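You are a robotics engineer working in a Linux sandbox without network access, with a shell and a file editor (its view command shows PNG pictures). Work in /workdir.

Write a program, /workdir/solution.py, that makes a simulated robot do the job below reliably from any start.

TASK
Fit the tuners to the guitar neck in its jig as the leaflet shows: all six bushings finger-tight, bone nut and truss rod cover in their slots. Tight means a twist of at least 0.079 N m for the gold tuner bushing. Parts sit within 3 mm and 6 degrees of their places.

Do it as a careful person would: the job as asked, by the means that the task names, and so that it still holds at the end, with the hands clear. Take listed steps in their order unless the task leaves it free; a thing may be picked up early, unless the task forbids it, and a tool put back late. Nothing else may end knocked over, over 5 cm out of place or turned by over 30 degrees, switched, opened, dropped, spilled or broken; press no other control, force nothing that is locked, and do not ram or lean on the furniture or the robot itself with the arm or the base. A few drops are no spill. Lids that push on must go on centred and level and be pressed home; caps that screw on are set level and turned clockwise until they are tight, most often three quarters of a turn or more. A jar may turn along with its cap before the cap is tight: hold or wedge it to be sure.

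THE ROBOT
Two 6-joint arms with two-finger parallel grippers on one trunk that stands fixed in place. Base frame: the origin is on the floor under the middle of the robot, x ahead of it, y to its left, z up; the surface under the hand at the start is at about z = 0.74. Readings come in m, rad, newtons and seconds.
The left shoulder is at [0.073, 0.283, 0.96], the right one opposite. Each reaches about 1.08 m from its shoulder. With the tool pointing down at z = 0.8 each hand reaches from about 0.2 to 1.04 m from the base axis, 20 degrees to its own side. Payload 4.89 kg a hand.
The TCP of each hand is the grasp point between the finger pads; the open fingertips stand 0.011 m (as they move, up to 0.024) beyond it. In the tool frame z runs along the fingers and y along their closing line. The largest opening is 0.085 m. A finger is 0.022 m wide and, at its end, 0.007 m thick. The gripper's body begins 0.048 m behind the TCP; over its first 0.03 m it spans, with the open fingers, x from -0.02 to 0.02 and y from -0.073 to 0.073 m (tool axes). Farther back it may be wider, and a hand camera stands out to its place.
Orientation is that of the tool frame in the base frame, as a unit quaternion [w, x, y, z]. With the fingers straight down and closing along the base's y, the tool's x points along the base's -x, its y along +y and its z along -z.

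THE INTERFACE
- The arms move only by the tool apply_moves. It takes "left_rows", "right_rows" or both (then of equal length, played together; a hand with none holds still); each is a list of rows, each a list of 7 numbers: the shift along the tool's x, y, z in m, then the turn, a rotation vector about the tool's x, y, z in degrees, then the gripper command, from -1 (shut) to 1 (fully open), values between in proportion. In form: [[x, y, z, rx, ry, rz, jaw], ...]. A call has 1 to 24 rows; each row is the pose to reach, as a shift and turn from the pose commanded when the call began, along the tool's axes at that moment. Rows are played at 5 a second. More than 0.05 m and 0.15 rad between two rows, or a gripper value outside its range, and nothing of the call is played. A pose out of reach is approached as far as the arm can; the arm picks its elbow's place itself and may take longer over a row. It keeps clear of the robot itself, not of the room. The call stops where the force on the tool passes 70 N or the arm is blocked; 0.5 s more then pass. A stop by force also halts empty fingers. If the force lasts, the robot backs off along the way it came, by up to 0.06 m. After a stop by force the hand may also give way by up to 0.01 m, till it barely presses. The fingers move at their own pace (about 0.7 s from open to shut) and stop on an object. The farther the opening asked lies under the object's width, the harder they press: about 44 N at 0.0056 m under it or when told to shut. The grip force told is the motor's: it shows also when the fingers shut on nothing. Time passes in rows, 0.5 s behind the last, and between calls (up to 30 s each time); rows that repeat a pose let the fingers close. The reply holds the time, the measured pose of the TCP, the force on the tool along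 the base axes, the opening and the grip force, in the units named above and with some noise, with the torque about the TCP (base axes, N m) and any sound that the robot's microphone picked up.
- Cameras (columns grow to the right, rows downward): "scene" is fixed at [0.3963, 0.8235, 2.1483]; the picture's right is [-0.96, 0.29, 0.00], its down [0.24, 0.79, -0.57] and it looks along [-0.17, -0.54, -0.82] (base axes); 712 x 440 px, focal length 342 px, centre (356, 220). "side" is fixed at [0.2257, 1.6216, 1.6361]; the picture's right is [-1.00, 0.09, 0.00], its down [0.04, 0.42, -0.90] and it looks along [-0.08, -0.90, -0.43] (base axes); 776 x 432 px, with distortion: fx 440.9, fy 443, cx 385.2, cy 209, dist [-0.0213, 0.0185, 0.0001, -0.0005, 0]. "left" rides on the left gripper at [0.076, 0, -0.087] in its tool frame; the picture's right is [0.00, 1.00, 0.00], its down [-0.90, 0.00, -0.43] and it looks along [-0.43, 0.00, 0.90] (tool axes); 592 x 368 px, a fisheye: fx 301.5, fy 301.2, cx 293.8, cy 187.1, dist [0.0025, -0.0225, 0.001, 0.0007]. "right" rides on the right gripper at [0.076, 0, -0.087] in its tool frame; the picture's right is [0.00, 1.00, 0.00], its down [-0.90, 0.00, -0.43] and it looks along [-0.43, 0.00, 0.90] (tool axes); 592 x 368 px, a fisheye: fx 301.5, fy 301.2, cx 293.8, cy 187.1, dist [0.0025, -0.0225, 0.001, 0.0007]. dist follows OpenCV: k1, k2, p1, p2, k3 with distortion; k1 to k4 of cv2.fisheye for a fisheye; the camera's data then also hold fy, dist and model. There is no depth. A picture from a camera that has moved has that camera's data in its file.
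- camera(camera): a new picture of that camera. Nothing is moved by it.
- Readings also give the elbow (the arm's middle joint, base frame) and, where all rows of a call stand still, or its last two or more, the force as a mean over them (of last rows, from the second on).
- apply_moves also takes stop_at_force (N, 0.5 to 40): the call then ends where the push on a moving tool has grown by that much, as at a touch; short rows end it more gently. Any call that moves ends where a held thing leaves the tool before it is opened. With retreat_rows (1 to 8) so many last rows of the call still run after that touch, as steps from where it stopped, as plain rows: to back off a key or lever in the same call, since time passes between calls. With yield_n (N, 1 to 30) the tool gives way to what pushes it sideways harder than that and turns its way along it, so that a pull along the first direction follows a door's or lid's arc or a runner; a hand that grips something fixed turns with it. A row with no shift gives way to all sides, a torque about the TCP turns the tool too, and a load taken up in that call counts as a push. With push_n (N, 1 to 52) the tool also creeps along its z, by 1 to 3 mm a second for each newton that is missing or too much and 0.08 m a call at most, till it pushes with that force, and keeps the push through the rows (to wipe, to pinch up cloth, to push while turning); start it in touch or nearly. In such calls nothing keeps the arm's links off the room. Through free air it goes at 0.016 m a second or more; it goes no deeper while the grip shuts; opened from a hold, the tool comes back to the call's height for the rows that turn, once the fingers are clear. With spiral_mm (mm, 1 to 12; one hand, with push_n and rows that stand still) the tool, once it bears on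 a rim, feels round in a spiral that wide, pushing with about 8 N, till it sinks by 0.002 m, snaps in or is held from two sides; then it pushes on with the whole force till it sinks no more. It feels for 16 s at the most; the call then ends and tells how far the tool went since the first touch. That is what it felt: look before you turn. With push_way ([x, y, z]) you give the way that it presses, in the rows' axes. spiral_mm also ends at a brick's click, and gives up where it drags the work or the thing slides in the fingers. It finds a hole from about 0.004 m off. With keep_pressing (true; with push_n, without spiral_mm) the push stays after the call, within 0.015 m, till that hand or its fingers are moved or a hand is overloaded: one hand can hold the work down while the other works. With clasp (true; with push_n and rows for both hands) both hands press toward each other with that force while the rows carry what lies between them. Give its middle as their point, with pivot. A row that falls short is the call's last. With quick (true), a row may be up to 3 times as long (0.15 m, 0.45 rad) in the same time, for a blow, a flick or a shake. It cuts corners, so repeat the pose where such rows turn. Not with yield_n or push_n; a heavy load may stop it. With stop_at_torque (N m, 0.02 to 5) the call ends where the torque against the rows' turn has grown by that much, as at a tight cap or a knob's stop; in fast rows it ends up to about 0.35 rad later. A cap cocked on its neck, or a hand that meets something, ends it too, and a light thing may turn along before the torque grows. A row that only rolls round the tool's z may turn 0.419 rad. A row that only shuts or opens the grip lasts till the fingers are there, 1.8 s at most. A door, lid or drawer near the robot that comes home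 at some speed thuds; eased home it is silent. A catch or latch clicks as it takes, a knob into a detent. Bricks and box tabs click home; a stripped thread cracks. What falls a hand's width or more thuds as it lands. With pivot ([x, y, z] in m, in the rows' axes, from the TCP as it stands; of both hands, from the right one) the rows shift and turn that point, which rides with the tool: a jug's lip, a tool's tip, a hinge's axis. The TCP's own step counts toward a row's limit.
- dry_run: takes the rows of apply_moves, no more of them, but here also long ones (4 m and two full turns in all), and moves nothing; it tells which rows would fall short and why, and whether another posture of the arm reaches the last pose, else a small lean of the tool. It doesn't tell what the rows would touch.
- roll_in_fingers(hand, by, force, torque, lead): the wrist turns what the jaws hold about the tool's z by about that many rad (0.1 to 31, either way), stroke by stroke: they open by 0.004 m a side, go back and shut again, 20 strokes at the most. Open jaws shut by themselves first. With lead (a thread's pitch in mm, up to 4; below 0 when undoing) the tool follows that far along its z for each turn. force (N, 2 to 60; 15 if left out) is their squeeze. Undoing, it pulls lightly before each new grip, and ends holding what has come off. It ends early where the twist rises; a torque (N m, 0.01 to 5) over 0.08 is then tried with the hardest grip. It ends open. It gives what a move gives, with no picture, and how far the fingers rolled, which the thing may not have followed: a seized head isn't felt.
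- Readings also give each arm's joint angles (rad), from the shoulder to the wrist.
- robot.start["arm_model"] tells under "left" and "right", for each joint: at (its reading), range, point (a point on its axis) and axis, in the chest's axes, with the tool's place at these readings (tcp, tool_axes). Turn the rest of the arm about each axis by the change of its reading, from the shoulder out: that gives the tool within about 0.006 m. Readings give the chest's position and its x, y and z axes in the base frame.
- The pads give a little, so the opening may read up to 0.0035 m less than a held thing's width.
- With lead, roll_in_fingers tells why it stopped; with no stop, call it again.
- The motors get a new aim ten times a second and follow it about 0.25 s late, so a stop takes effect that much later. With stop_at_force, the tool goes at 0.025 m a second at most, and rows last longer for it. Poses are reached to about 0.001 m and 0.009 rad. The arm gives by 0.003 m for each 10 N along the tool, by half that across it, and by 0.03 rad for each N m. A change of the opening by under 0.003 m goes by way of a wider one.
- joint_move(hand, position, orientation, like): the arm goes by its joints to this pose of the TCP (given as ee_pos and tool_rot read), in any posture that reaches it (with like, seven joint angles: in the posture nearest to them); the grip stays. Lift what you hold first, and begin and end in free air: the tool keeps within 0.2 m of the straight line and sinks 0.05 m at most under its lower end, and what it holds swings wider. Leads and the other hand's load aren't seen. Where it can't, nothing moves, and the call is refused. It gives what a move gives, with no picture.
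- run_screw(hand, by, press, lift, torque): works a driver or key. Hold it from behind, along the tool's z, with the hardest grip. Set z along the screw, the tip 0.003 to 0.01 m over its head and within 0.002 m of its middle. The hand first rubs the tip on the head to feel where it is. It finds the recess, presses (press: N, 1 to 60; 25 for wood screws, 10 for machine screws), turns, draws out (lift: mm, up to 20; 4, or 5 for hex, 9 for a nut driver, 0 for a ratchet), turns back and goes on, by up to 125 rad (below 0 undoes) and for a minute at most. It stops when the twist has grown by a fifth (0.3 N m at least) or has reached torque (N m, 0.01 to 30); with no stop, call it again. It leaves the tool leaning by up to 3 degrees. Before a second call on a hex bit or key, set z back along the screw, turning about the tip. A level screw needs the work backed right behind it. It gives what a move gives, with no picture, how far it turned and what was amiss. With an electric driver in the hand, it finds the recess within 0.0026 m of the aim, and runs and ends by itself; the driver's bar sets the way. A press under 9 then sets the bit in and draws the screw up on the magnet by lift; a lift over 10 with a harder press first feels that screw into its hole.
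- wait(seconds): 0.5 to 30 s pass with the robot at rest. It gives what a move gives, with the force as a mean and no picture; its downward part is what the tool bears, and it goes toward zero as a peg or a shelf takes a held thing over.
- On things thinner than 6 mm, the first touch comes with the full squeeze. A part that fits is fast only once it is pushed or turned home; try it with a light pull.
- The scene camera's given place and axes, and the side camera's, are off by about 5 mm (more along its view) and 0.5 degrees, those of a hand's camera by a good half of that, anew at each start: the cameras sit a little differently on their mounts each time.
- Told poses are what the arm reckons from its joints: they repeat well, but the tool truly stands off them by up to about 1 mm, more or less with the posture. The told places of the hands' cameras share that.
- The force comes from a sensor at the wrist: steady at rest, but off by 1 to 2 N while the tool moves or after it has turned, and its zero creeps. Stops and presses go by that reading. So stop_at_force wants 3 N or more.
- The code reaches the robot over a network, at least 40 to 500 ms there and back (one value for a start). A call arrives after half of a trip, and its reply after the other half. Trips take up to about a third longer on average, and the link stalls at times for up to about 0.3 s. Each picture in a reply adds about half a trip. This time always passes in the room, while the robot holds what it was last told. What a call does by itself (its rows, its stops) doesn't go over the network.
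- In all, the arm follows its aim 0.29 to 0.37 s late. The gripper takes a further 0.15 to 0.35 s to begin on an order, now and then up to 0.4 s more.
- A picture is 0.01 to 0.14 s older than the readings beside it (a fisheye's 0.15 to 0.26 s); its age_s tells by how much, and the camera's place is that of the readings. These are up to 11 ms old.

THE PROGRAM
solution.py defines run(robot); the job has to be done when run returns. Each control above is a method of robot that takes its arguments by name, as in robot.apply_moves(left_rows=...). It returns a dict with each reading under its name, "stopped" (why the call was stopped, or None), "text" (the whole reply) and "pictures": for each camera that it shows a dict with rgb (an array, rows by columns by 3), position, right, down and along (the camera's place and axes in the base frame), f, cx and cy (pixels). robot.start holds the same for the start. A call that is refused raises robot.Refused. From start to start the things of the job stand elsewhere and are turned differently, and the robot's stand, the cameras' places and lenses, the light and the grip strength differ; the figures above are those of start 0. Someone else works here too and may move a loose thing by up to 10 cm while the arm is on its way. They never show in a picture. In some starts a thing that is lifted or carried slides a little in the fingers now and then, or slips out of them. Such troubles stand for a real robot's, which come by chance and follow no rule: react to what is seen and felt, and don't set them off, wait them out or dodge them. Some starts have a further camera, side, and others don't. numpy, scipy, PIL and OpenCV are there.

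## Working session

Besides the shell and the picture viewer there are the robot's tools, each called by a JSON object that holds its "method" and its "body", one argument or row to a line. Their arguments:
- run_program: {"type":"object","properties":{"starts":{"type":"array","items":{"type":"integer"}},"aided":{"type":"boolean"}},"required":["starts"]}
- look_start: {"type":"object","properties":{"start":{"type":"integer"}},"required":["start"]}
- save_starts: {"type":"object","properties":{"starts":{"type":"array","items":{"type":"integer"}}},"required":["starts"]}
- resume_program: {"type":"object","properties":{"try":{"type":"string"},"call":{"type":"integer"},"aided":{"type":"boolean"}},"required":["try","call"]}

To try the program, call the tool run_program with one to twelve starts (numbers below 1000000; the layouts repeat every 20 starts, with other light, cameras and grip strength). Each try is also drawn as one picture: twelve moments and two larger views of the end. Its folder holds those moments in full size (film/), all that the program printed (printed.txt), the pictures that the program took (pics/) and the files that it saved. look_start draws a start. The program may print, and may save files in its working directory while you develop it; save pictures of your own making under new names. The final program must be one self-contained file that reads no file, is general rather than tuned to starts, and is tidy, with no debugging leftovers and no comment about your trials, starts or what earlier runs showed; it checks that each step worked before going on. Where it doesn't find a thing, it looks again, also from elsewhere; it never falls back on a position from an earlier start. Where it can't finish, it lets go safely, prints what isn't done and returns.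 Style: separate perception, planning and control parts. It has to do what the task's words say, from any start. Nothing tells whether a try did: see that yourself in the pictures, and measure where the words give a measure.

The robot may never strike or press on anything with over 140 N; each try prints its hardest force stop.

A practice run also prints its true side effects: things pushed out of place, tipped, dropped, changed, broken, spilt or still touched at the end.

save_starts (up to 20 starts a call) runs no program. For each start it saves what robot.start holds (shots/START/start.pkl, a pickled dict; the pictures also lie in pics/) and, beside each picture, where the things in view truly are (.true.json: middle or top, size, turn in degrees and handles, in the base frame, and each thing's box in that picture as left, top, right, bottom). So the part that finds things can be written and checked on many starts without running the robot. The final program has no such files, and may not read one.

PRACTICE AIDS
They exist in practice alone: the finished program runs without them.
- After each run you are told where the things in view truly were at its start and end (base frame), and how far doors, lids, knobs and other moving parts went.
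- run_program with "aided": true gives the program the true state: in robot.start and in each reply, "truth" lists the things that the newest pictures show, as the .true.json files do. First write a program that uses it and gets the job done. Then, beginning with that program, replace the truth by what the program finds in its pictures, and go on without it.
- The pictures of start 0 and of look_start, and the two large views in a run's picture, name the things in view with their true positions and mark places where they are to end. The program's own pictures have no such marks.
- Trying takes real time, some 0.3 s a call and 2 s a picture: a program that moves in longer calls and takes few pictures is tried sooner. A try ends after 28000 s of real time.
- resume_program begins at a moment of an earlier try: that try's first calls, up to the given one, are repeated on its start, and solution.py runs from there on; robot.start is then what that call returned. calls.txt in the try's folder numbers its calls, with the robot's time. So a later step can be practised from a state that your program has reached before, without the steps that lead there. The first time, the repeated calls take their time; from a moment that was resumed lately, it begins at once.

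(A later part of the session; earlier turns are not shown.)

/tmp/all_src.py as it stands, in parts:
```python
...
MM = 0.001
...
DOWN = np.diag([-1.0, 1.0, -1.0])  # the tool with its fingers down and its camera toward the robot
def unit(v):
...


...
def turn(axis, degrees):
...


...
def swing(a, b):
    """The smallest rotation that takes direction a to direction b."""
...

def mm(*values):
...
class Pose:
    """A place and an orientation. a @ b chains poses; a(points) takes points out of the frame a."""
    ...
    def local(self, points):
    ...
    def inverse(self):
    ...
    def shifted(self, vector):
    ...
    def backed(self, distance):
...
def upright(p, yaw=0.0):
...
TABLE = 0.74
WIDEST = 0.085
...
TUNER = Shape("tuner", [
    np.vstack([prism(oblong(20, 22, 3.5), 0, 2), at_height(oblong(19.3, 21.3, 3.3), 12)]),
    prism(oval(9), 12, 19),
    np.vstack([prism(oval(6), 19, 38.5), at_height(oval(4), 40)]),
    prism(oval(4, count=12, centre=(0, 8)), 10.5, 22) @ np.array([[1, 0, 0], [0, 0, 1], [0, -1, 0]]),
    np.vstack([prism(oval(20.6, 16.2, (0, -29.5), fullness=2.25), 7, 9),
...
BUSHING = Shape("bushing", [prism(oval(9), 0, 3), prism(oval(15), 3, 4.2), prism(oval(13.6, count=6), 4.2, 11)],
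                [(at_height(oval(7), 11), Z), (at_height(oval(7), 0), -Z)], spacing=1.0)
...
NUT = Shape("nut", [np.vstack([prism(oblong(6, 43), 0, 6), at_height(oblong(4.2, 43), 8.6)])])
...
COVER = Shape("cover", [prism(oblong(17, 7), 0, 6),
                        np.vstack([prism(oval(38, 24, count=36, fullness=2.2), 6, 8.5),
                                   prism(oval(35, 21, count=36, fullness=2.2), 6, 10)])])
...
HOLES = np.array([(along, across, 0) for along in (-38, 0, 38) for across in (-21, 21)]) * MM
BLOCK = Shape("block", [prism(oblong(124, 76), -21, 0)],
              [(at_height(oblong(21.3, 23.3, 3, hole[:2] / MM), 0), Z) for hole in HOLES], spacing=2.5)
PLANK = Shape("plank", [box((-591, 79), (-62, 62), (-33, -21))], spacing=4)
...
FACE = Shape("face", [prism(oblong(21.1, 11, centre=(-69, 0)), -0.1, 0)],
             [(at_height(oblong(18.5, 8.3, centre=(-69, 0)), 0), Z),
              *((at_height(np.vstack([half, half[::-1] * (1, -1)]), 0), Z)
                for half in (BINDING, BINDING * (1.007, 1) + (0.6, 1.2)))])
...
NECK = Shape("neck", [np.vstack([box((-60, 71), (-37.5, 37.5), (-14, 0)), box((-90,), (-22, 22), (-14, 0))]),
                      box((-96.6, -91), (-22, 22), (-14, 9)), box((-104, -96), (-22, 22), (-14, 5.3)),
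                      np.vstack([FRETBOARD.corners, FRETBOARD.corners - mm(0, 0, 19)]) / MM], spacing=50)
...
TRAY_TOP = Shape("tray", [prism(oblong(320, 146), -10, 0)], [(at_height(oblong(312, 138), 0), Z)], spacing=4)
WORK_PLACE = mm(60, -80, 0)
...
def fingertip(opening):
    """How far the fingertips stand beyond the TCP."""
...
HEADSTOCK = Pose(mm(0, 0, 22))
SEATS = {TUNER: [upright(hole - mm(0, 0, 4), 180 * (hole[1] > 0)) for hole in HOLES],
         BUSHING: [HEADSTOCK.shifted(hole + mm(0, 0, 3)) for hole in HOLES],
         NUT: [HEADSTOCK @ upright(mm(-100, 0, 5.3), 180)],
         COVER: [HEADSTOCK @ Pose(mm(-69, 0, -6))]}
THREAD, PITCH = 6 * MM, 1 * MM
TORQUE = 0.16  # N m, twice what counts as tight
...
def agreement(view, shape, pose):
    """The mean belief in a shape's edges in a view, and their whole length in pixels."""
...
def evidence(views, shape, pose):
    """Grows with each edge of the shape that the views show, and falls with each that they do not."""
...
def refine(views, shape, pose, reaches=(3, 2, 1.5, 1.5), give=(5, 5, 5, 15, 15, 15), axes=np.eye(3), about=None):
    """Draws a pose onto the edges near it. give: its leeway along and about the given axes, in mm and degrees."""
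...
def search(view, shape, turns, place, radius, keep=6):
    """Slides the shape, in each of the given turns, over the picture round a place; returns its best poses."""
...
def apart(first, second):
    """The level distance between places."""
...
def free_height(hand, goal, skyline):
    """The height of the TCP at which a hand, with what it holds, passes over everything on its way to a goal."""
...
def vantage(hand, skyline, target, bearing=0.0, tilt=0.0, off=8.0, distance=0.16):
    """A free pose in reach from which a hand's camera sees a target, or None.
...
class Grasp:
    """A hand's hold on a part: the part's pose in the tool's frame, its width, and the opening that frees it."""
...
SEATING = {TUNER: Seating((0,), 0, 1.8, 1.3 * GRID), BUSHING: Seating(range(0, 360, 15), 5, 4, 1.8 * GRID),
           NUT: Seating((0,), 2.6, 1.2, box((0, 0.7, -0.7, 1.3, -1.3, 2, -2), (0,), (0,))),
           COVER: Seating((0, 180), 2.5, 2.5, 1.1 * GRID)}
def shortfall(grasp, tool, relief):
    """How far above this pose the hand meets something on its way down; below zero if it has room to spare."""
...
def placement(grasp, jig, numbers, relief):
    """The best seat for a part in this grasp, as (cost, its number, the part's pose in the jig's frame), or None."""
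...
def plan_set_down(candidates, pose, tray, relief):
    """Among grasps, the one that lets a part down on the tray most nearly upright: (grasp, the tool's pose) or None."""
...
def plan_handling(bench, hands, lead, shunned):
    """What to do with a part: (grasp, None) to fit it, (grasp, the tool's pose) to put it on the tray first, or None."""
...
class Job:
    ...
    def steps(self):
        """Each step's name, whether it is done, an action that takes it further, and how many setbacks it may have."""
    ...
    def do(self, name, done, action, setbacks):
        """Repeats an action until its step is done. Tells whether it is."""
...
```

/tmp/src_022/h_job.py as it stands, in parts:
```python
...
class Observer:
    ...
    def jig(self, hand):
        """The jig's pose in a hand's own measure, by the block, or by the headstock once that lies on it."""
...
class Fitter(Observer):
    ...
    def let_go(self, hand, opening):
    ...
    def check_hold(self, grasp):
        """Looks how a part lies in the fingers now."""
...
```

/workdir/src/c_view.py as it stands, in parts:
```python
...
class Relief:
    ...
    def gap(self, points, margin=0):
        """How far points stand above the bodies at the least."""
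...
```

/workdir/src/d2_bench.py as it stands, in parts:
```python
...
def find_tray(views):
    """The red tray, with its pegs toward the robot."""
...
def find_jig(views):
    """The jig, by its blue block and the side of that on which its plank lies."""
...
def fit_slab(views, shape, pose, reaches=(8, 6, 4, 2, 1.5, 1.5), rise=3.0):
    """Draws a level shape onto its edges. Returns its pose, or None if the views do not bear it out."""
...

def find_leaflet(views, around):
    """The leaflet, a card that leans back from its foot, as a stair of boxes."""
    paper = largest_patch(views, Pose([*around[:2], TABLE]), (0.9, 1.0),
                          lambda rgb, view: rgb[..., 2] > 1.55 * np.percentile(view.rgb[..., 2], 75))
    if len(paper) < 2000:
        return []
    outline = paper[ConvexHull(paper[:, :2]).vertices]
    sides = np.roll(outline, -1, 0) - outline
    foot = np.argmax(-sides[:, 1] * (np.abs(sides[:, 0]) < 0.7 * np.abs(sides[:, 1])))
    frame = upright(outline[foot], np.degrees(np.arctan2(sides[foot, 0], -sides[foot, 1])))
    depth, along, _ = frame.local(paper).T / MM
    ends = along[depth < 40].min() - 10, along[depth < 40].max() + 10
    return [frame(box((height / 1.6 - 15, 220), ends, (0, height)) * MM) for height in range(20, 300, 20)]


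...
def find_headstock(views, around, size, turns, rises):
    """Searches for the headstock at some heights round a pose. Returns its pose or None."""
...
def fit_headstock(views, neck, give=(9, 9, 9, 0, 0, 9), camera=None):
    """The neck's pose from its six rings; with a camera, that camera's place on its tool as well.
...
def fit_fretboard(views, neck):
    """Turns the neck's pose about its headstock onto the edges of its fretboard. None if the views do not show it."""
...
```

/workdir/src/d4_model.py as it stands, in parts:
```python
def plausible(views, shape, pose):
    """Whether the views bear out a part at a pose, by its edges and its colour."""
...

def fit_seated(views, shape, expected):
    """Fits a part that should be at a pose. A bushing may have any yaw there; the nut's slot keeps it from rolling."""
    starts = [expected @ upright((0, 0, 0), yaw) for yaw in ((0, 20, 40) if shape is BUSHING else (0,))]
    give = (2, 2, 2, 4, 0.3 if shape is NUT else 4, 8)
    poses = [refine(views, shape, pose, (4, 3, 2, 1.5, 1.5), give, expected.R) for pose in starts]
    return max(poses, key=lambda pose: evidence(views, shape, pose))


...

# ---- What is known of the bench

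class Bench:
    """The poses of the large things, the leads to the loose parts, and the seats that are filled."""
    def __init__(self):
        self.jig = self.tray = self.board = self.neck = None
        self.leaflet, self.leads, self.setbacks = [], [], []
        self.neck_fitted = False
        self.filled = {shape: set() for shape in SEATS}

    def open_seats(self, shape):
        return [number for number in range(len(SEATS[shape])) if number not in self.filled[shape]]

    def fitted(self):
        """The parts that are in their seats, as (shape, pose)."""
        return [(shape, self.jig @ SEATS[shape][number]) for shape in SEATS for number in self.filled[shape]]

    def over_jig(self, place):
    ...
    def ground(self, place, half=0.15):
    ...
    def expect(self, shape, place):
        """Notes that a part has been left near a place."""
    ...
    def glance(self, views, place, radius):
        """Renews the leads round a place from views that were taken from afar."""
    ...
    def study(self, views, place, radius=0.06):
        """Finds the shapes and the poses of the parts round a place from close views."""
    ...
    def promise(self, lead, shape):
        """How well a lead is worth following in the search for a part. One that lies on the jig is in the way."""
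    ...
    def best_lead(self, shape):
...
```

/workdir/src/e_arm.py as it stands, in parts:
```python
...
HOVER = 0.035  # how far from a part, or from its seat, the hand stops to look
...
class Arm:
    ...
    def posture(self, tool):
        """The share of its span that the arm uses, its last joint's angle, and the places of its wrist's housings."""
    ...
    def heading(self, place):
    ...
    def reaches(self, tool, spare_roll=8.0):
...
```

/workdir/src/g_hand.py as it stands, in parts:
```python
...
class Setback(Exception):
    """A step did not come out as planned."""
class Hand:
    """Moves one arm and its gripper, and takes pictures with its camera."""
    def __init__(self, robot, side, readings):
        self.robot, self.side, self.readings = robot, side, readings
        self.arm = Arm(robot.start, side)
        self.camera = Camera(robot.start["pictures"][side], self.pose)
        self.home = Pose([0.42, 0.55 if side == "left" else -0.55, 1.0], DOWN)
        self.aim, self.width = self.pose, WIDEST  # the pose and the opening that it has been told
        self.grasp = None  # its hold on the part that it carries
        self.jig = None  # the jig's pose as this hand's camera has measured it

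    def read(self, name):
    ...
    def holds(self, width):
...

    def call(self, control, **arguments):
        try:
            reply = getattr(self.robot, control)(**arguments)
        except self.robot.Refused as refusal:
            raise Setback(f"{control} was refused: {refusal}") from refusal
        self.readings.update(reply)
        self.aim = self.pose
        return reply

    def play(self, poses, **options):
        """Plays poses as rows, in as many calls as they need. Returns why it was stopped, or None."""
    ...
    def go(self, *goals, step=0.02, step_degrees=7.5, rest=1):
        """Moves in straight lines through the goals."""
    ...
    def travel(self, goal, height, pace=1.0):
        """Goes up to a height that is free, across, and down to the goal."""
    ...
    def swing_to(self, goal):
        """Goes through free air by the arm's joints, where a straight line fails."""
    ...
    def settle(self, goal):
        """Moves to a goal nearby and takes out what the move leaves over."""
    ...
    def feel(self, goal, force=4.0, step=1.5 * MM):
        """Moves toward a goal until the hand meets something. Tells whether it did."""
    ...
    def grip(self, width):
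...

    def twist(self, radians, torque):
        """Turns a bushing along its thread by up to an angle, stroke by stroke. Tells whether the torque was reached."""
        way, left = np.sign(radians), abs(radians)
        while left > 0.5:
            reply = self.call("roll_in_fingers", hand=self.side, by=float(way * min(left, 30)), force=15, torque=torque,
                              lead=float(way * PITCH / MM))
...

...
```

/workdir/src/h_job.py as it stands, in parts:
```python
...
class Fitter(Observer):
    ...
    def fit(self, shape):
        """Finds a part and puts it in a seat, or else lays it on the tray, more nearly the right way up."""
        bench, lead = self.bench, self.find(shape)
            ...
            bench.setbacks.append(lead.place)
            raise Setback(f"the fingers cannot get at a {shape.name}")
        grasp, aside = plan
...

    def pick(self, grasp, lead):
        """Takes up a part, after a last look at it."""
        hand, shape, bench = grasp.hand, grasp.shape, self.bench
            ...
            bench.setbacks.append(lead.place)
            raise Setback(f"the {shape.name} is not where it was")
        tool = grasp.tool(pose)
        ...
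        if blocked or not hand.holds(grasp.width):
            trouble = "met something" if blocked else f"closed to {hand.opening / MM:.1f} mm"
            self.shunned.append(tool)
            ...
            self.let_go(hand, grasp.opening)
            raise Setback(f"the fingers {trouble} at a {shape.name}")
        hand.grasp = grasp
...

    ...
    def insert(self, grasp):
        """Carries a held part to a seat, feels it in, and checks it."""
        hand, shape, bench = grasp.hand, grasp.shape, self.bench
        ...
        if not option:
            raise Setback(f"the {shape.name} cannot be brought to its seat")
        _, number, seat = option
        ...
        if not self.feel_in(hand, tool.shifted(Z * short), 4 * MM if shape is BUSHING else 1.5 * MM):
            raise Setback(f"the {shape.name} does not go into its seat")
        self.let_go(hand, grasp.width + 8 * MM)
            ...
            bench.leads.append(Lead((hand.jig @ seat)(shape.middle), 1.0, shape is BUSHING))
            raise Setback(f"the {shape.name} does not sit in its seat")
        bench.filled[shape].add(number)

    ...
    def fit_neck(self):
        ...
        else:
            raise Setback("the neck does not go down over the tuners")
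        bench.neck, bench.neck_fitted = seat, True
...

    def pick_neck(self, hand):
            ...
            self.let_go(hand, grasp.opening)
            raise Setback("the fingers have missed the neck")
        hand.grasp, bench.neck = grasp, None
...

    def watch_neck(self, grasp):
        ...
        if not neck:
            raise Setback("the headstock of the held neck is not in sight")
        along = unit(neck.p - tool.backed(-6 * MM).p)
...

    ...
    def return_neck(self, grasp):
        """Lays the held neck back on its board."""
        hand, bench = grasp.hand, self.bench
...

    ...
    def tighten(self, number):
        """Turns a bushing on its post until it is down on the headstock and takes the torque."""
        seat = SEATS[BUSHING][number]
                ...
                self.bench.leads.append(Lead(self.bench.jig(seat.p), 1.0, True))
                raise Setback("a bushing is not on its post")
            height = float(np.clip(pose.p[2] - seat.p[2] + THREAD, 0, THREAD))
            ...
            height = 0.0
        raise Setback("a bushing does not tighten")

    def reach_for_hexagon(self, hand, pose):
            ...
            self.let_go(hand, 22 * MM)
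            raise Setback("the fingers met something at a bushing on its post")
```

```bash
cd /workdir; python - <<'EOF'
import re
def sub(path, old, new, count=1):
    s=open(path).read(); assert old in s, (path, old); open(path,'w').write(s.replace(old,new,count))

# ---- perception: seated parts, searching a slab
s=open('src/d4_model.py').read()
a=s.index('def fit_seated'); b=s.index('# ---- What is known of the bench')
s=s[:a]+'''def find_seated(views, shape, seat):
    """The pose of the part that sits in a seat, or None. A bushing may have any yaw and be anywhere on its thread."""
    starts = [seat]
    if shape is BUSHING:
        starts = [seat @ upright(-Z * THREAD * share, yaw) for share in (0, 0.5, 1) for yaw in (0, 20, 40)]
    give = (2, 2, 2, 4, 0.3 if shape is NUT else 4, 8)  # the nut's slot keeps it from rolling
    pose = max((refine(views, shape, start, (4, 3, 2, 1.5, 1.5), give, seat.R) for start in starts),
               key=lambda pose: evidence(views, shape, pose))
    off, degrees = pose(shape.middle) - seat(shape.middle), pose.gap(seat)[1]
    if shape is BUSHING:
        off, degrees = off - Z * np.clip(off[2], -THREAD, 0), pose.tilt / 2
    return pose if np.linalg.norm(off) < 2.3 * MM and degrees < 5 and plausible(views, shape, pose) else None


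'''+s[b:]
open('src/d4_model.py','w').write(s)
sub('src/d4_model.py','''        self.filled = {shape: set() for shape in SEATS}
''','''        self.filled = {shape: set() for shape in SEATS}
        self.fast = {shape: set() for shape in SEATS}  # the seats whose parts have been turned or pressed home
''')
sub('src/d4_model.py','''    def fitted(self):
        """The parts that are in their seats, as (shape, pose)."""
        return [(shape, self.jig @ SEATS[shape][number]) for shape in SEATS for number in self.filled[shape]]
''','''    def seat(self, shape, number):
        return self.jig @ SEATS[shape][number]

    def fitted(self):
        """The parts that are in their seats, as (shape, pose)."""
        return [(shape, self.seat(shape, number)) for shape in SEATS for number in self.filled[shape]]

    def note_seat(self, shape, number, filled):
        """Notes whether a seat is filled. A part that has come out of it will be looked for there."""
        place = self.seat(shape, number)(shape.middle)
        if filled:
            self.filled[shape].add(number)
            self.leads = [lead for lead in self.leads if apart(lead.place, place) > 8 * MM]
        elif number in self.filled[shape]:
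            self.filled[shape].discard(number)
            self.fast[shape].discard(number)
            self.expect(shape, place)
''')
sub('src/d2_bench.py','''def find_leaflet(''','''def search_slab(views, shape, pose):
    """Finds a level shape that has been moved away from a pose. Returns its new pose or None."""
    turns = [turn(Z, yaw) @ pose.R for yaw in range(-20, 21, 2)]
    fits = [fit_slab(views, shape, start, rise=0.01) for start in search(views[0], shape, turns, pose(shape.middle), 0.1)]
    return max(filter(None, fits), key=lambda fit: evidence(views, shape, fit), default=None)


def find_leaflet(''')

# ---- control
sub('src/g_hand.py','''        self.grasp = None  # its hold on the part that it carries
        self.jig = None  # the jig's pose as this hand's camera has measured it
''','''        self.grasp = None  # its hold on the part that it carries
''')
sub('src/g_hand.py','''    def call(self, control''','''    def check_hold(self):
        if not self.holds(self.grasp.width):
            raise Setback(f"the {self.grasp.shape.name} has left the fingers")

    def call(self, control''')
sub('src/g_hand.py','''    def twist(self''','''    def let_go(self, opening):
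        """Opens the fingers and draws them back."""
        self.grasp = None
        self.grip(opening)
        self.go(self.aim.backed(HOVER), step=0.012, rest=2)

    def twist(self''')
EOF
cat > src/h1_observer.py <<'EOF'


# Ways to look at a place, as (bearing, tilt, off, distance) for vantage.
FROM_ABOVE = [(0, 0, 8, 0.16)]
FROM_AFAR = [(0, 0, 15, 0.32), (0, 15, 15, 0.3)]
FROM_TWO_SIDES = [(-50, 24, 12, 0.15), (50, 24, 12, 0.15)]
FROM_THREE_SIDES = [FROM_TWO_SIDES[0], *FROM_ABOVE, FROM_TWO_SIDES[1]]
FROM_ALL_ROUND = [(-90, 0, 15, 0.16), (-70, 22, 10, 0.17), (0, -25, 25, 0.17), (20, 15, 20, 0.17), (90, 0, 15, 0.16)]


class Observer:
    """Takes the hands round the bench to look at things, and keeps the knowledge of the bench up to date."""

    def __init__(self, robot):
        readings = dict(robot.start)
        self.left, self.right = self.hands = [Hand(robot, side, readings) for side in ("left", "right")]
        self.bench = Bench()
        self.sweeps = 0
        self.gauge = None  # the hand whose camera has measured the jig since that was last touched

    # ---- Getting about

    def move(self, hand, goal, pace=1.0):
        """Takes a hand to a pose over everything on the bench, with the other hand out of its way."""
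        other = self.left if hand is self.right else self.right
        if not other.grasp:
            self.park(other)
        hand.travel(goal, free_height(hand, goal, self.bench.skyline()), pace)

    def park(self, hand):
        if apart(hand.pose.p, hand.home.p) > 0.01:
            try:
                hand.travel(hand.home, max(0.95, free_height(hand, hand.home, self.bench.skyline())))
            except Setback:
                if hand.pose.p[2] < 0.92:
                    raise
                hand.swing_to(hand.home)

    def hand_for(self, place):
        """The hand that reaches a place from above; the left one, on the side of the parts, if both do."""
        return next((hand for hand in self.hands if hand.arm.reaches(Pose(place + 0.1 * Z, DOWN))),
                    min(self.hands, key=lambda hand: apart(place, hand.arm.base)))

    def look_from(self, hand, tool):
        self.move(hand, tool)
        if hand.width < WIDEST:
            hand.grip(WIDEST)
        return hand.look()

    def look(self, hand, target, ways):
        """Views of a target from those of the ways that the hand can take."""
        skyline = self.bench.skyline()
        tools = list(filter(None, (vantage(hand, skyline, target, *way) for way in ways)))
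        if not tools:
            raise Setback(f"the {hand.side} hand has no view of the place {np.round(target, 2)}")
        return [self.look_from(hand, tool) for tool in tools]

    # ---- The large things

    def survey(self):
        """Finds the large things, sets both cameras right by the headstock's rings, and finds leads to the parts."""
        bench = self.bench
        bench.tray = self.overlook()
        views = self.sweep()
        bench.jig = find_jig(views)
        if not bench.jig:
            raise Setback("the jig is not in sight")
        bench.leaflet = find_leaflet(views, bench.jig.p + 0.45 * X)
        bench.neck = self.find_neck(bench.jig @ Pose(mm(-40, 160, 0)))
        for hand in (self.right, self.left):
            bench.neck = bench.board = self.calibrate(hand, bench.neck)
        bench.tray = fit_slab(views, TRAY_TOP, bench.tray, rise=0.01) or bench.tray
        bench.jig = find_jig(views) or bench.jig
        bench.glance(views, bench.tray(WORK_PLACE), 0.42)
        bench.surveyed = True

    def overlook(self):
        """The pose of the red tray, from high up."""
        views = []
        for hand, place in ((self.left, (0.5, 0.15)), (self.left, (0.65, 0.3)), (self.right, (0.55, -0.15))):
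            views.append(self.look_from(hand, Pose([*place, 1.1], DOWN)))
            if tray := find_tray(views):
                return tray
        raise Setback("the tray is not in sight")

    def sweep(self):
        """Views from above of the whole work place, each time from other places."""
        views, shift = [], turn(Z, 137 * self.sweeps) @ X * min(0.04 * self.sweeps, 0.08)
        self.sweeps += 1
        for hand, aside in ((self.left, 60), (self.right, -250)):
            for ahead in (-150, -10, 130):
                tool = Pose(self.bench.tray(mm(ahead, aside, 230)) + shift, DOWN)
                while not hand.arm.reaches(tool) and apart(tool.p, hand.home.p) > 0.02:
                    tool = tool.shifted(0.01 * unit(hand.home.p - tool.p))
                views.append(self.look_from(hand, tool))
        return views

    def find_neck(self, near):
        """The neck's pose, looked for round a pose that is near it, and then farther off."""
        near = upright([*near.p[:2], TABLE + 38 * MM], near.yaw)
        for along, across in ((0, 0), (0, 100), (0, -100), (-120, 0), (120, 0)):
            around = near @ Pose(mm(along, across, 0))
            views = self.look(self.right, around.p, [(-30, 0, 15, 0.24), (30, 10, 15, 0.24)])
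            if neck := find_headstock(views, around, (0.32, 0.28), range(-30, 31, 2), mm(0, -12, -24, 12, 24, 40)):
                return neck
        raise Setback("the neck is not in sight")

    def calibrate(self, hand, neck):
        """Finds how a hand's camera sits on its mount, together with the neck's exact pose, which it returns."""
        views = self.look(hand, neck.p, FROM_ALL_ROUND)
        for along in (70, -70):
            views += self.look(hand, neck(mm(along, 0, 0)), FROM_ABOVE)
        if neck := fit_headstock(views, upright(neck.p, neck.yaw), camera=hand.camera):
            return neck
        raise Setback(f"the {hand.side} camera does not make out the headstock's rings")

    def measure_jig(self, hand, views=()):
        """Makes the jig's pose that in a hand's own measure: by the block, or by the headstock that lies on it."""
        if self.gauge is hand and not views:
            return
        bench = self.bench
        shape, offset = (FACE, HEADSTOCK) if bench.neck_fitted else (BLOCK, Pose())
        last = bench.jig @ offset
        found = views and fit_slab(views, shape, last)
        found = found or fit_slab(self.look(hand, last.p, FROM_THREE_SIDES), shape, last)
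        if not found and (rough := search_slab(self.look(hand, last.p, FROM_AFAR), shape, last)):
            found = fit_slab(self.look(hand, rough.p, FROM_THREE_SIDES), shape, rough)
        if not found:
            raise Setback("the jig is not in sight")
        bench.jig, self.gauge = found @ offset.inverse(), hand
        if bench.neck_fitted:
            bench.neck = found

    # ---- The small parts

    def find(self, shape):
        """Follows the leads, and renews them when they give out, until a part of this shape has been seen closely."""
        bench = self.bench
        for attempt in range(1, 21):
            lead = bench.best_lead(shape)
            if attempt % 7 == 0 or not lead or bench.promise(lead, shape) < 0.01:
                bench.glance(self.sweep(), bench.tray(WORK_PLACE), 0.42)
                continue
            place, sure = lead.place, bench.promise(lead, shape) > 0.14
            views = self.look(self.hand_for(place), place, FROM_THREE_SIDES)
            bench.study(sorted(views, key=lambda view: -unit(view.pose.p - place)[2]), place)
            found = [lead for lead in bench.leads if lead.shape and apart(lead.place, place) < 0.03]
            if wanted := [lead for lead in found if lead.shape is shape]:
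                return min(wanted, key=lambda lead: apart(lead.place, place))
            if not found:
                bench.setbacks.append(place)
                if sure:
                    self.look_round(place)
        raise Setback(f"no {shape.name} is in sight")

    def look_round(self, place):
        """Renews the leads round a place where a part has gone missing."""
        place = np.array([*place[:2], TABLE])
        self.bench.glance(self.look(self.hand_for(place), place, FROM_AFAR), place, 0.2)

    def inspect(self, shape, numbers, hand=None):
        """Looks at some seats and notes which are filled. Returns the poses of their parts, None for an empty one."""
        bench, poses = self.bench, [None] * len(numbers)
        centre = np.mean([bench.seat(shape, number)(shape.middle) for number in numbers], axis=0)
        hand = hand or self.hand_for(centre)
        for ways in (FROM_TWO_SIDES if len(numbers) == 1 else FROM_THREE_SIDES, FROM_ALL_ROUND):
            if not all(poses):
                views = self.look(hand, centre, ways)
                self.measure_jig(hand, views)
                poses = [pose or find_seated(views, shape, bench.seat(shape, number))
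                         for pose, number in zip(poses, numbers)]
        for pose, number in zip(poses, numbers):
            bench.note_seat(shape, number, bool(pose))
        return poses
EOF
cat > src/h2_parts.py <<'EOF'


class PartFitter:
    """Handles the tuners, the bushings, the nut and the cover."""

    def __init__(self, observer):
        self.observer, self.bench = observer, observer.bench
        self.shunned = []  # poses of the tool in which a grasp has failed
        self.origin = None  # the pose of the tool in which it took up the part that it holds

    def advance(self, shape):
        """Does the next thing that is due for the parts of a shape: makes one fast in its seat, or fetches one."""
        loose = self.bench.filled[shape] - self.bench.fast[shape]
        if shape is TUNER or not loose:
            self.fetch(shape)
        elif shape is BUSHING:
            self.tighten(min(loose))
        else:
            self.press(shape)

    def fetch(self, shape):
        """Finds a part and puts it in a seat, or else lays it on the tray, more nearly the right way up."""
        observer, lead = self.observer, self.observer.find(shape)
        hands = sorted(observer.hands, key=lambda hand: hand is not observer.hand_for(lead.place))
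        plan = plan_handling(self.bench, hands, lead, self.shunned)
        if not plan:
            self.bench.setbacks.append(lead.place)
            raise Setback(f"the fingers cannot get at a {shape.name}")
        grasp, aside = plan
        if aside:
            self.pick(grasp, lead)
            self.set_down(grasp, aside)
        else:
            if shape in (NUT, COVER):
                observer.gauge = None
            observer.measure_jig(grasp.hand)
            self.pick(grasp, lead)
            self.insert(grasp)

    def pick(self, grasp, lead):
        """Takes up a part, after a last look at it."""
        hand, shape, bench = grasp.hand, grasp.shape, self.bench
        hand.width = grasp.opening
        self.observer.move(hand, grasp.tool(lead.pose).backed(HOVER))
        view = hand.look()
        pose = refine([view], shape, lead.pose, give=(1, 1, 0.1, 0.01, 0.01, 1.5))
        if agreement(view, shape, pose)[0] < 0.27:
            bench.setbacks.append(lead.place)
            raise Setback(f"the {shape.name} is not where it was")
        self.origin = grasp.tool(pose)
        if bench.over_jig(lead.place):
            self.observer.gauge = None
        if trouble := self.seize(grasp, self.origin):
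            self.shunned.append(self.origin)
            bench.setbacks.append(lead.place)
            hand.let_go(grasp.opening)
            raise Setback(f"the fingers {trouble} at a {shape.name}")
        hand.grasp = grasp
        bench.leads.remove(lead)
        hand.check_hold()

    @staticmethod
    def seize(grasp, tool):
        """Closes the fingers at a pose and lifts gently. Returns what was amiss, or None."""
        hand = grasp.hand
        hand.settle(tool.backed(HOVER / 2))
        if hand.feel(tool, 5, 2 * MM) and hand.pose.gap(tool)[0] > 1.5 * MM:
            return "met something"
        hand.grip(0)
        if not hand.holds(grasp.width):
            return f"closed to {hand.opening / MM:.1f} mm"
        if hand.feel(tool.shifted(0.016 * Z), 4, 2 * MM) and hand.holds(grasp.width):
            hand.feel(tool, 8)
            return "felt it held down"
        return None

    def insert(self, grasp):
        """Carries a held part to a seat, feels it in, and checks it."""
        hand, shape, bench = grasp.hand, grasp.shape, self.bench
        relief = bench.relief(bench.jig.p)
        option = placement(grasp, bench.jig, bench.open_seats(shape), relief)
        if not option:
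            raise Setback(f"the {shape.name} cannot be brought to its seat")
        _, number, seat = option
        tool, place = grasp.tool(bench.jig @ seat), bench.jig(seat(shape.middle))
        tool = tool.shifted(Z * max(shortfall(grasp, tool, relief), 0))
        self.observer.gauge = None
        self.observer.move(hand, tool.shifted(Z * 0.03), pace=0.5)
        if not self.feel_in(grasp, tool):
            bench.expect(shape, place)
            raise Setback(f"the {shape.name} does not go into its seat")
        hand.let_go(grasp.width + 8 * MM)
        if not all(self.observer.inspect(shape, [number], hand)):
            bench.expect(shape, place)
            raise Setback(f"the {shape.name} does not sit in its seat")

    def feel_in(self, grasp, tool):
        """Lowers a held part to a pose of the tool, and beside it if it bears on a rim. Tells whether it went in.

        A part that has slid in the fingers stops the hand early; it is in where it sinks deeper than beside.
        """
        seating = SEATING[grasp.shape]
        goals, heights = [tool.shifted(self.bench.jig.R @ hop) for hop in seating.hops], []
        for goal in goals:
            heights.append(self.probe(grasp.hand, goal))
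            best = int(np.argmin(heights))
            if heights[best] < max(seating.slack, max(heights) - 2.5 * MM):
                return goals[best] is goal or self.probe(grasp.hand, goals[best]) < heights[best] + 1 * MM
        return False

    @staticmethod
    def probe(hand, goal):
        """Lowers the hand onto a goal from above. Returns how far above it the hand has stopped."""
        above = goal.shifted(Z * 0.018)
        if hand.pose.p[2] < above.p[2]:
            hand.go(hand.aim.shifted(Z * (above.p[2] - hand.aim.p[2])), step=0.005)
        hand.settle(above)
        hand.feel(goal.shifted(-Z * 2 * MM), 4, 1.2 * MM)
        hand.check_hold()
        return hand.pose.p[2] - goal.p[2]

    def set_down(self, grasp, tool):
        """Lets a held part down at a pose of the tool; it will be found again there."""
        hand = grasp.hand
        self.observer.move(hand, tool.shifted(Z * 0.02), pace=0.5)
        hand.feel(tool.shifted(-Z * 0.5 * MM))
        self.bench.expect(grasp.shape, hand.pose(grasp.held(grasp.shape.middle)))
        hand.let_go(grasp.opening)

    def recover(self, grasp):
        """After a setback: puts down the part that a hand still holds, or looks where it has fallen."""
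        hand, shape, bench = grasp.hand, grasp.shape, self.bench
        pose = hand.pose @ grasp.held
        if hand.holds(grasp.width):
            hand.go(hand.pose.shifted(Z * 0.02), step=0.008)
            self.set_down(*plan_set_down([grasp], pose, bench.tray, bench.relief(bench.tray.p)) or (grasp, self.origin))
            return
        hand.let_go(grasp.width + 8 * MM)
        place = pose(shape.middle)
        under = [number for number in bench.open_seats(shape) if apart(bench.seat(shape, number).p, place) < 0.02]
        if not (under and any(self.observer.inspect(shape, under))):
            self.observer.look_round(place)
            if bench.over_jig(place):
                bench.expect(shape, np.array([*place[:2], bench.ground(place).height(place) + 7 * MM]))

    # ---- Making parts fast

    def press(self, shape):
        """Presses the nut or the cover home with the shut fingertips."""
        top = self.bench.seat(shape, 0)(shape.corners[:, 2].max() * Z)
        hand = self.observer.hand_for(top)
        tool = Pose(top + fingertip(0) * Z, turn(Z, hand.arm.heading(top)) @ DOWN)
        hand.grip(0)
        self.observer.move(hand, tool.backed(0.012))
        hand.feel(tool.backed(-4 * MM), 8, 1 * MM)
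        hand.go(hand.pose.backed(HOVER))
        if not all(self.observer.inspect(shape, [0], hand)):
            raise Setback(f"the {shape.name} has not stayed in its seat")
        self.bench.fast[shape].add(0)

    def tighten(self, number):
        """Turns a bushing on its post until it is down on the headstock and takes the torque."""
        bench, tight = self.bench, False
        hand = self.observer.hand_for(bench.seat(BUSHING, number).p)
        for _ in range(5):
            pose, = self.observer.inspect(BUSHING, [number], hand)
            if not pose:
                raise Setback("a bushing is not on its post")
            home = bench.seat(BUSHING, number).p[2] - THREAD
            height = float(np.clip(pose.p[2] - home, 0, THREAD))
            if tight and height < 1.5 * MM:
                bench.fast[BUSHING].add(number)
                return
            self.reach_for_hexagon(hand, upright([*pose.p[:2], home + height], pose.yaw))
            if tight:  # it has jammed on the way down, so it is eased back first
                hand.twist(-7.0, 0.3)
            tight = hand.twist(height / PITCH * 2 * np.pi + 9 + 7 * tight, TORQUE) and hand.twist(1.0, TORQUE)
            hand.let_go(22 * MM)
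        raise Setback("a bushing does not tighten")

    def reach_for_hexagon(self, hand, pose):
        """Lowers the open fingers round a bushing on its post, square to two of its flats."""
        tools = [pose @ Pose((5.5 * MM + fingertip(12 * MM)) * Z, turn(Z, yaw) @ DOWN) for yaw in range(0, 360, 60)]
        tool = min(tools, key=lambda tool: abs(hand.arm.posture(tool)[1]))
        hand.grip(22 * MM)
        self.observer.gauge = None
        self.observer.move(hand, tool.backed(0.02))
        if hand.feel(tool, 5, 2 * MM):
            hand.let_go(22 * MM)
            raise Setback("the fingers met something at a bushing on its post")
EOF
cat > src/h3_neck.py <<'EOF'


class NeckFitter:
    """Moves the neck with the right hand, as the left hand's camera guides it."""

    HOLD = Pose(mm(-270, 0, 6), DOWN)  # the tool in the neck's frame, where the neck is in balance

    def __init__(self, observer):
        self.observer, self.bench, self.hand = observer, observer.bench, observer.right

    def advance(self):
        """Lays the neck on the jig over its six tuners; one that lies badly there goes back on its board."""
        bench = self.bench
        if not any(bench.over_jig(corner) for corner in bench.neck(NECK.corners)):
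            if not all(self.observer.inspect(TUNER, range(len(HOLES)), self.observer.left)):
                raise Setback("a tuner has come out of its seat")
            seat = self.find_seat()
            self.lower(self.pick(), seat)
        self.observer.gauge = None
        bench.neck_fitted = self.lies_right()
        if not bench.neck_fitted:
            self.put_back(self.pick())
            raise Setback("the neck did not lie in its place on the jig")

    def look_along(self, neck):
        """Views along a neck at a pose, from toward its heel. The last is from above the place to hold it."""
        above = (neck @ self.HOLD).backed(0.06)
        return [self.observer.look_from(self.hand, above.shifted(-back * neck.R[:, 0])) for back in (0.12, 0)]

    def find_seat(self):
        """Where the neck is to lie: its headstock in the left camera's measure, its middle in the right camera's."""
        seat = self.bench.jig @ HEADSTOCK
        plank = fit_slab(self.look_along(seat), PLANK, self.bench.jig, rise=0.01)
        if not plank:
            raise Setback("the jig's plank is not in sight")
        along = seat.p - plank(self.HOLD.p)
        return upright(seat.p, np.degrees(np.arctan2(along[1], along[0])))

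    def locate(self):
        """Measures the neck where it lies, and leaves the hand above its middle."""
        bench, observer = self.bench, self.observer
        for _ in range(3):
            views = observer.look(self.hand, bench.neck.p, FROM_TWO_SIDES)
            neck = fit_headstock(views, bench.neck, (9, 9, 9, 3, 0.3, 9))
            if neck := neck and fit_fretboard(self.look_along(neck), neck):
                bench.neck = neck
                return neck
            bench.neck = observer.find_neck(bench.neck)
        raise Setback("the neck cannot be measured")

    def pick(self):
        """Takes up the neck and returns the grasp."""
        hand, neck = self.hand, self.locate()
        tool, opening = neck @ self.HOLD, 80 * MM
        hand.grip(opening)
        hand.settle(tool.backed(0.04))
        if hand.feel(tool.backed(-0.01), 5, 2.5 * MM):  # closing fingers grow longer, so there must be room under them
            tool = hand.pose.backed(0.011)
        hand.go(tool)
        near = tool.gap(neck @ self.HOLD)[0] < 0.012
        if near:
            hand.grip(0)
        if not (near and hand.holds(50 * MM)):
            hand.let_go(opening)
            raise Setback("the fingers have missed the neck")
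        hand.grasp, self.bench.neck = Grasp(hand, NECK, tool.inverse() @ neck, 50 * MM, opening), None
        hand.go(hand.aim.shifted(HOVER * Z), step=0.005)
        return hand.grasp

    def watch(self, grasp):
        """Measures the held neck, its headstock by the left camera and its middle by the right. Returns its pose."""
        hand, bench = self.hand, self.bench
        expected = bench.neck = hand.pose @ grasp.held
        views = self.observer.look(self.observer.left, expected.p, [(-20, 10, 15, 0.17), (60, 20, 12, 0.17)])
        bench.neck = None
        hand.check_hold()
        head = (fit_headstock(views, expected, (9, 9, 9, 2, 3, 3))
                or find_headstock(views, expected, (0.25, 0.2), range(-6, 7, 2), mm(0, -12, 12)))
        if not head:
            raise Setback("the headstock of the held neck is not in sight")
        middle = expected(self.HOLD.p * X)
        neck = Pose(head.p, swing(expected.R[:, 0], head.p - middle) @ expected.R)
        neck = fit_fretboard([hand.look()], neck) or neck
        grasp.held = hand.pose.inverse() @ neck
        return neck

    def lower(self, grasp, seat):
        """Brings the held neck over the posts and lets it down on the tuners, stirring it if it sticks."""
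        hand, above = self.hand, seat.shifted(Z * 0.042)
        self.observer.move(hand, grasp.tool(above), pace=0.4)
        for _ in range(3):
            off = apart(self.watch(grasp).p, above.p)
            hand.settle(grasp.tool(above))
            if off < 1 * MM:
                break
        for reach in mm(1, 1.6, 2.2, 0):
            hand.feel(grasp.tool(seat).shifted(-Z * 2 * MM))
            if self.watch(grasp).p[2] - seat.p[2] < 3.5 * MM:
                self.bench.neck = seat
                hand.let_go(grasp.opening)
                return
            here = hand.aim
            hand.play([here.shifted(reach * turn(Z, degrees) @ X) for degrees in range(0, 720, 45)] + [here] * 2)
        raise Setback("the neck does not go down over the tuners")

    def lies_right(self):
        """Whether the headstock is down on the tuners and the heel lies over the middle of the jig."""
        seat = self.bench.jig @ HEADSTOCK
        neck = fit_headstock(self.observer.look(self.observer.left, seat.p, FROM_THREE_SIDES), seat, (4, 4, 4, 3, 1, 2))
        if not neck or apart(neck.p, seat.p) > 4 * MM or abs(neck.p[2] - seat.p[2]) > 2 * MM or neck.tilt > 4:
            return False
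        self.bench.neck, views = neck, self.look_along(seat)
        neck, plank = fit_fretboard(views, neck), fit_slab(views, PLANK, self.bench.jig, rise=0.01)
        return bool(neck and plank and abs(plank.local(neck(mm(-350, 0, 0)))[1]) < 3 * MM)

    def put_back(self, grasp):
        """Lays the held neck back on its board."""
        hand, bench = self.hand, self.bench
        self.observer.move(hand, grasp.tool(bench.board).shifted(Z * 0.02), pace=0.4)
        hand.feel(grasp.tool(bench.board).shifted(-Z * 0.025))
        bench.neck = hand.pose @ grasp.held
        hand.let_go(grasp.opening)

    def recover(self, grasp):
        """After a setback: lays the neck back if the hand still holds it, or looks where it has fallen."""
        hand, bench = self.hand, self.bench
        bench.neck, self.observer.gauge = hand.pose @ grasp.held, None
        self.observer.park(self.observer.left)
        if hand.holds(grasp.width):
            bench.neck = None
            hand.go(hand.pose.shifted(Z * HOVER), step=0.004)
            self.put_back(grasp)
        else:
            hand.let_go(grasp.opening)
            bench.neck = self.observer.find_neck(bench.neck)
EOF
rm src/h_job.py
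cat > src/i_run.py <<'EOF'


# ======================================================================================================================
# The job
# ======================================================================================================================

class Step:
    """A step of the job: a test of whether it is done, an action that takes it further, and the rounds left for it."""

    def __init__(self, name, done, action, rounds):
        self.name, self.done, self.action, self.rounds = name, done, action, rounds


class Job:
    """The leaflet's steps. Each round goes to the first of them that is not done."""

    def __init__(self, robot):
        self.observer = Observer(robot)
        self.parts, self.neck = PartFitter(self.observer), NeckFitter(self.observer)
        bench, self.checked = self.observer.bench, False

        def part_step(name, shape, tally, rounds):
            return Step(name, lambda: len(tally[shape]) == len(SEATS[shape]), lambda: self.parts.advance(shape), rounds)

        self.steps = [Step("the look over the bench", lambda: bench.surveyed, self.observer.survey, 4),
                      part_step("the tuners", TUNER, bench.filled, 36),
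                      Step("the neck", lambda: bench.neck_fitted, self.neck.advance, 10),
                      part_step("the bushings", BUSHING, bench.fast, 48),
                      part_step("the bone nut", NUT, bench.fast, 18),
                      part_step("the truss rod cover", COVER, bench.fast, 18),
                      Step("the last check", lambda: self.checked, self.check, 4)]

    def check(self):
        """Looks whether the nut is still in its slot after the work beside it."""
        self.checked = all(self.observer.inspect(NUT, [0]))

    def undone(self):
        return [step for step in self.steps if not step.done()]

    def recover(self):
        """Deals with what a setback has left in a hand, or taken from it. Tells whether there was anything."""
        grasps = [hand.grasp for hand in self.observer.hands if hand.grasp]
        for grasp in grasps:
            (self.neck if grasp.shape is NECK else self.parts).recover(grasp)
        return bool(grasps)

    @staticmethod
    def attempt(name, action):
        try:
            action()
        except Setback as setback:
            print(f"Setback with {name}: {setback}")

    def run(self):
        while (step := next(iter(self.undone()), None)) and step.rounds > 0:
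            step.rounds -= 1
            self.attempt(step.name, lambda: self.recover() or step.action())
        for _ in range(2):
            self.attempt("putting down", self.recover)
        for hand in self.observer.hands:
            self.attempt("clearing the hands", functools.partial(self.observer.park, hand))
        left = [step.name for step in self.undone()]
        print("Not done: " + ", ".join(left) if left else "All is fitted.")


def run(robot):
    Job(robot).run()
EOF
python - <<'EOF'
def sub(path, old, new, count=1):
    s=open(path).read(); assert old in s, (path, old); open(path,'w').write(s.replace(old,new,count))
sub('/workdir/src/d4_model.py','        self.neck_fitted = False\n','        self.surveyed = self.neck_fitted = False\n')
EOF
cat src/*.py > /tmp/all.py; python -m pyflakes /tmp/all.py 2>&1 | head; awk 'length>120{print FILENAME": "FNR": "length}' src/*.py
```

```text
python3.13: No module named pyflakes
src/b_shapes.py: 154: 123
src/b_shapes.py: 155: 126
src/b_shapes.py: 166: 125
src/d2_bench.py: 60: 122
src/d2_bench.py: 122: 123
src/d2_bench.py: 159: 121
src/d4_model.py: 143: 123
src/f_plan.py: 94: 124
src/f_plan.py: 100: 127
src/f_plan.py: 116: 122
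src/f_plan.py: 131: 123
src/f_plan.py: 242: 121
src/g_hand.py: 64: 122
src/g_hand.py: 115: 121
```

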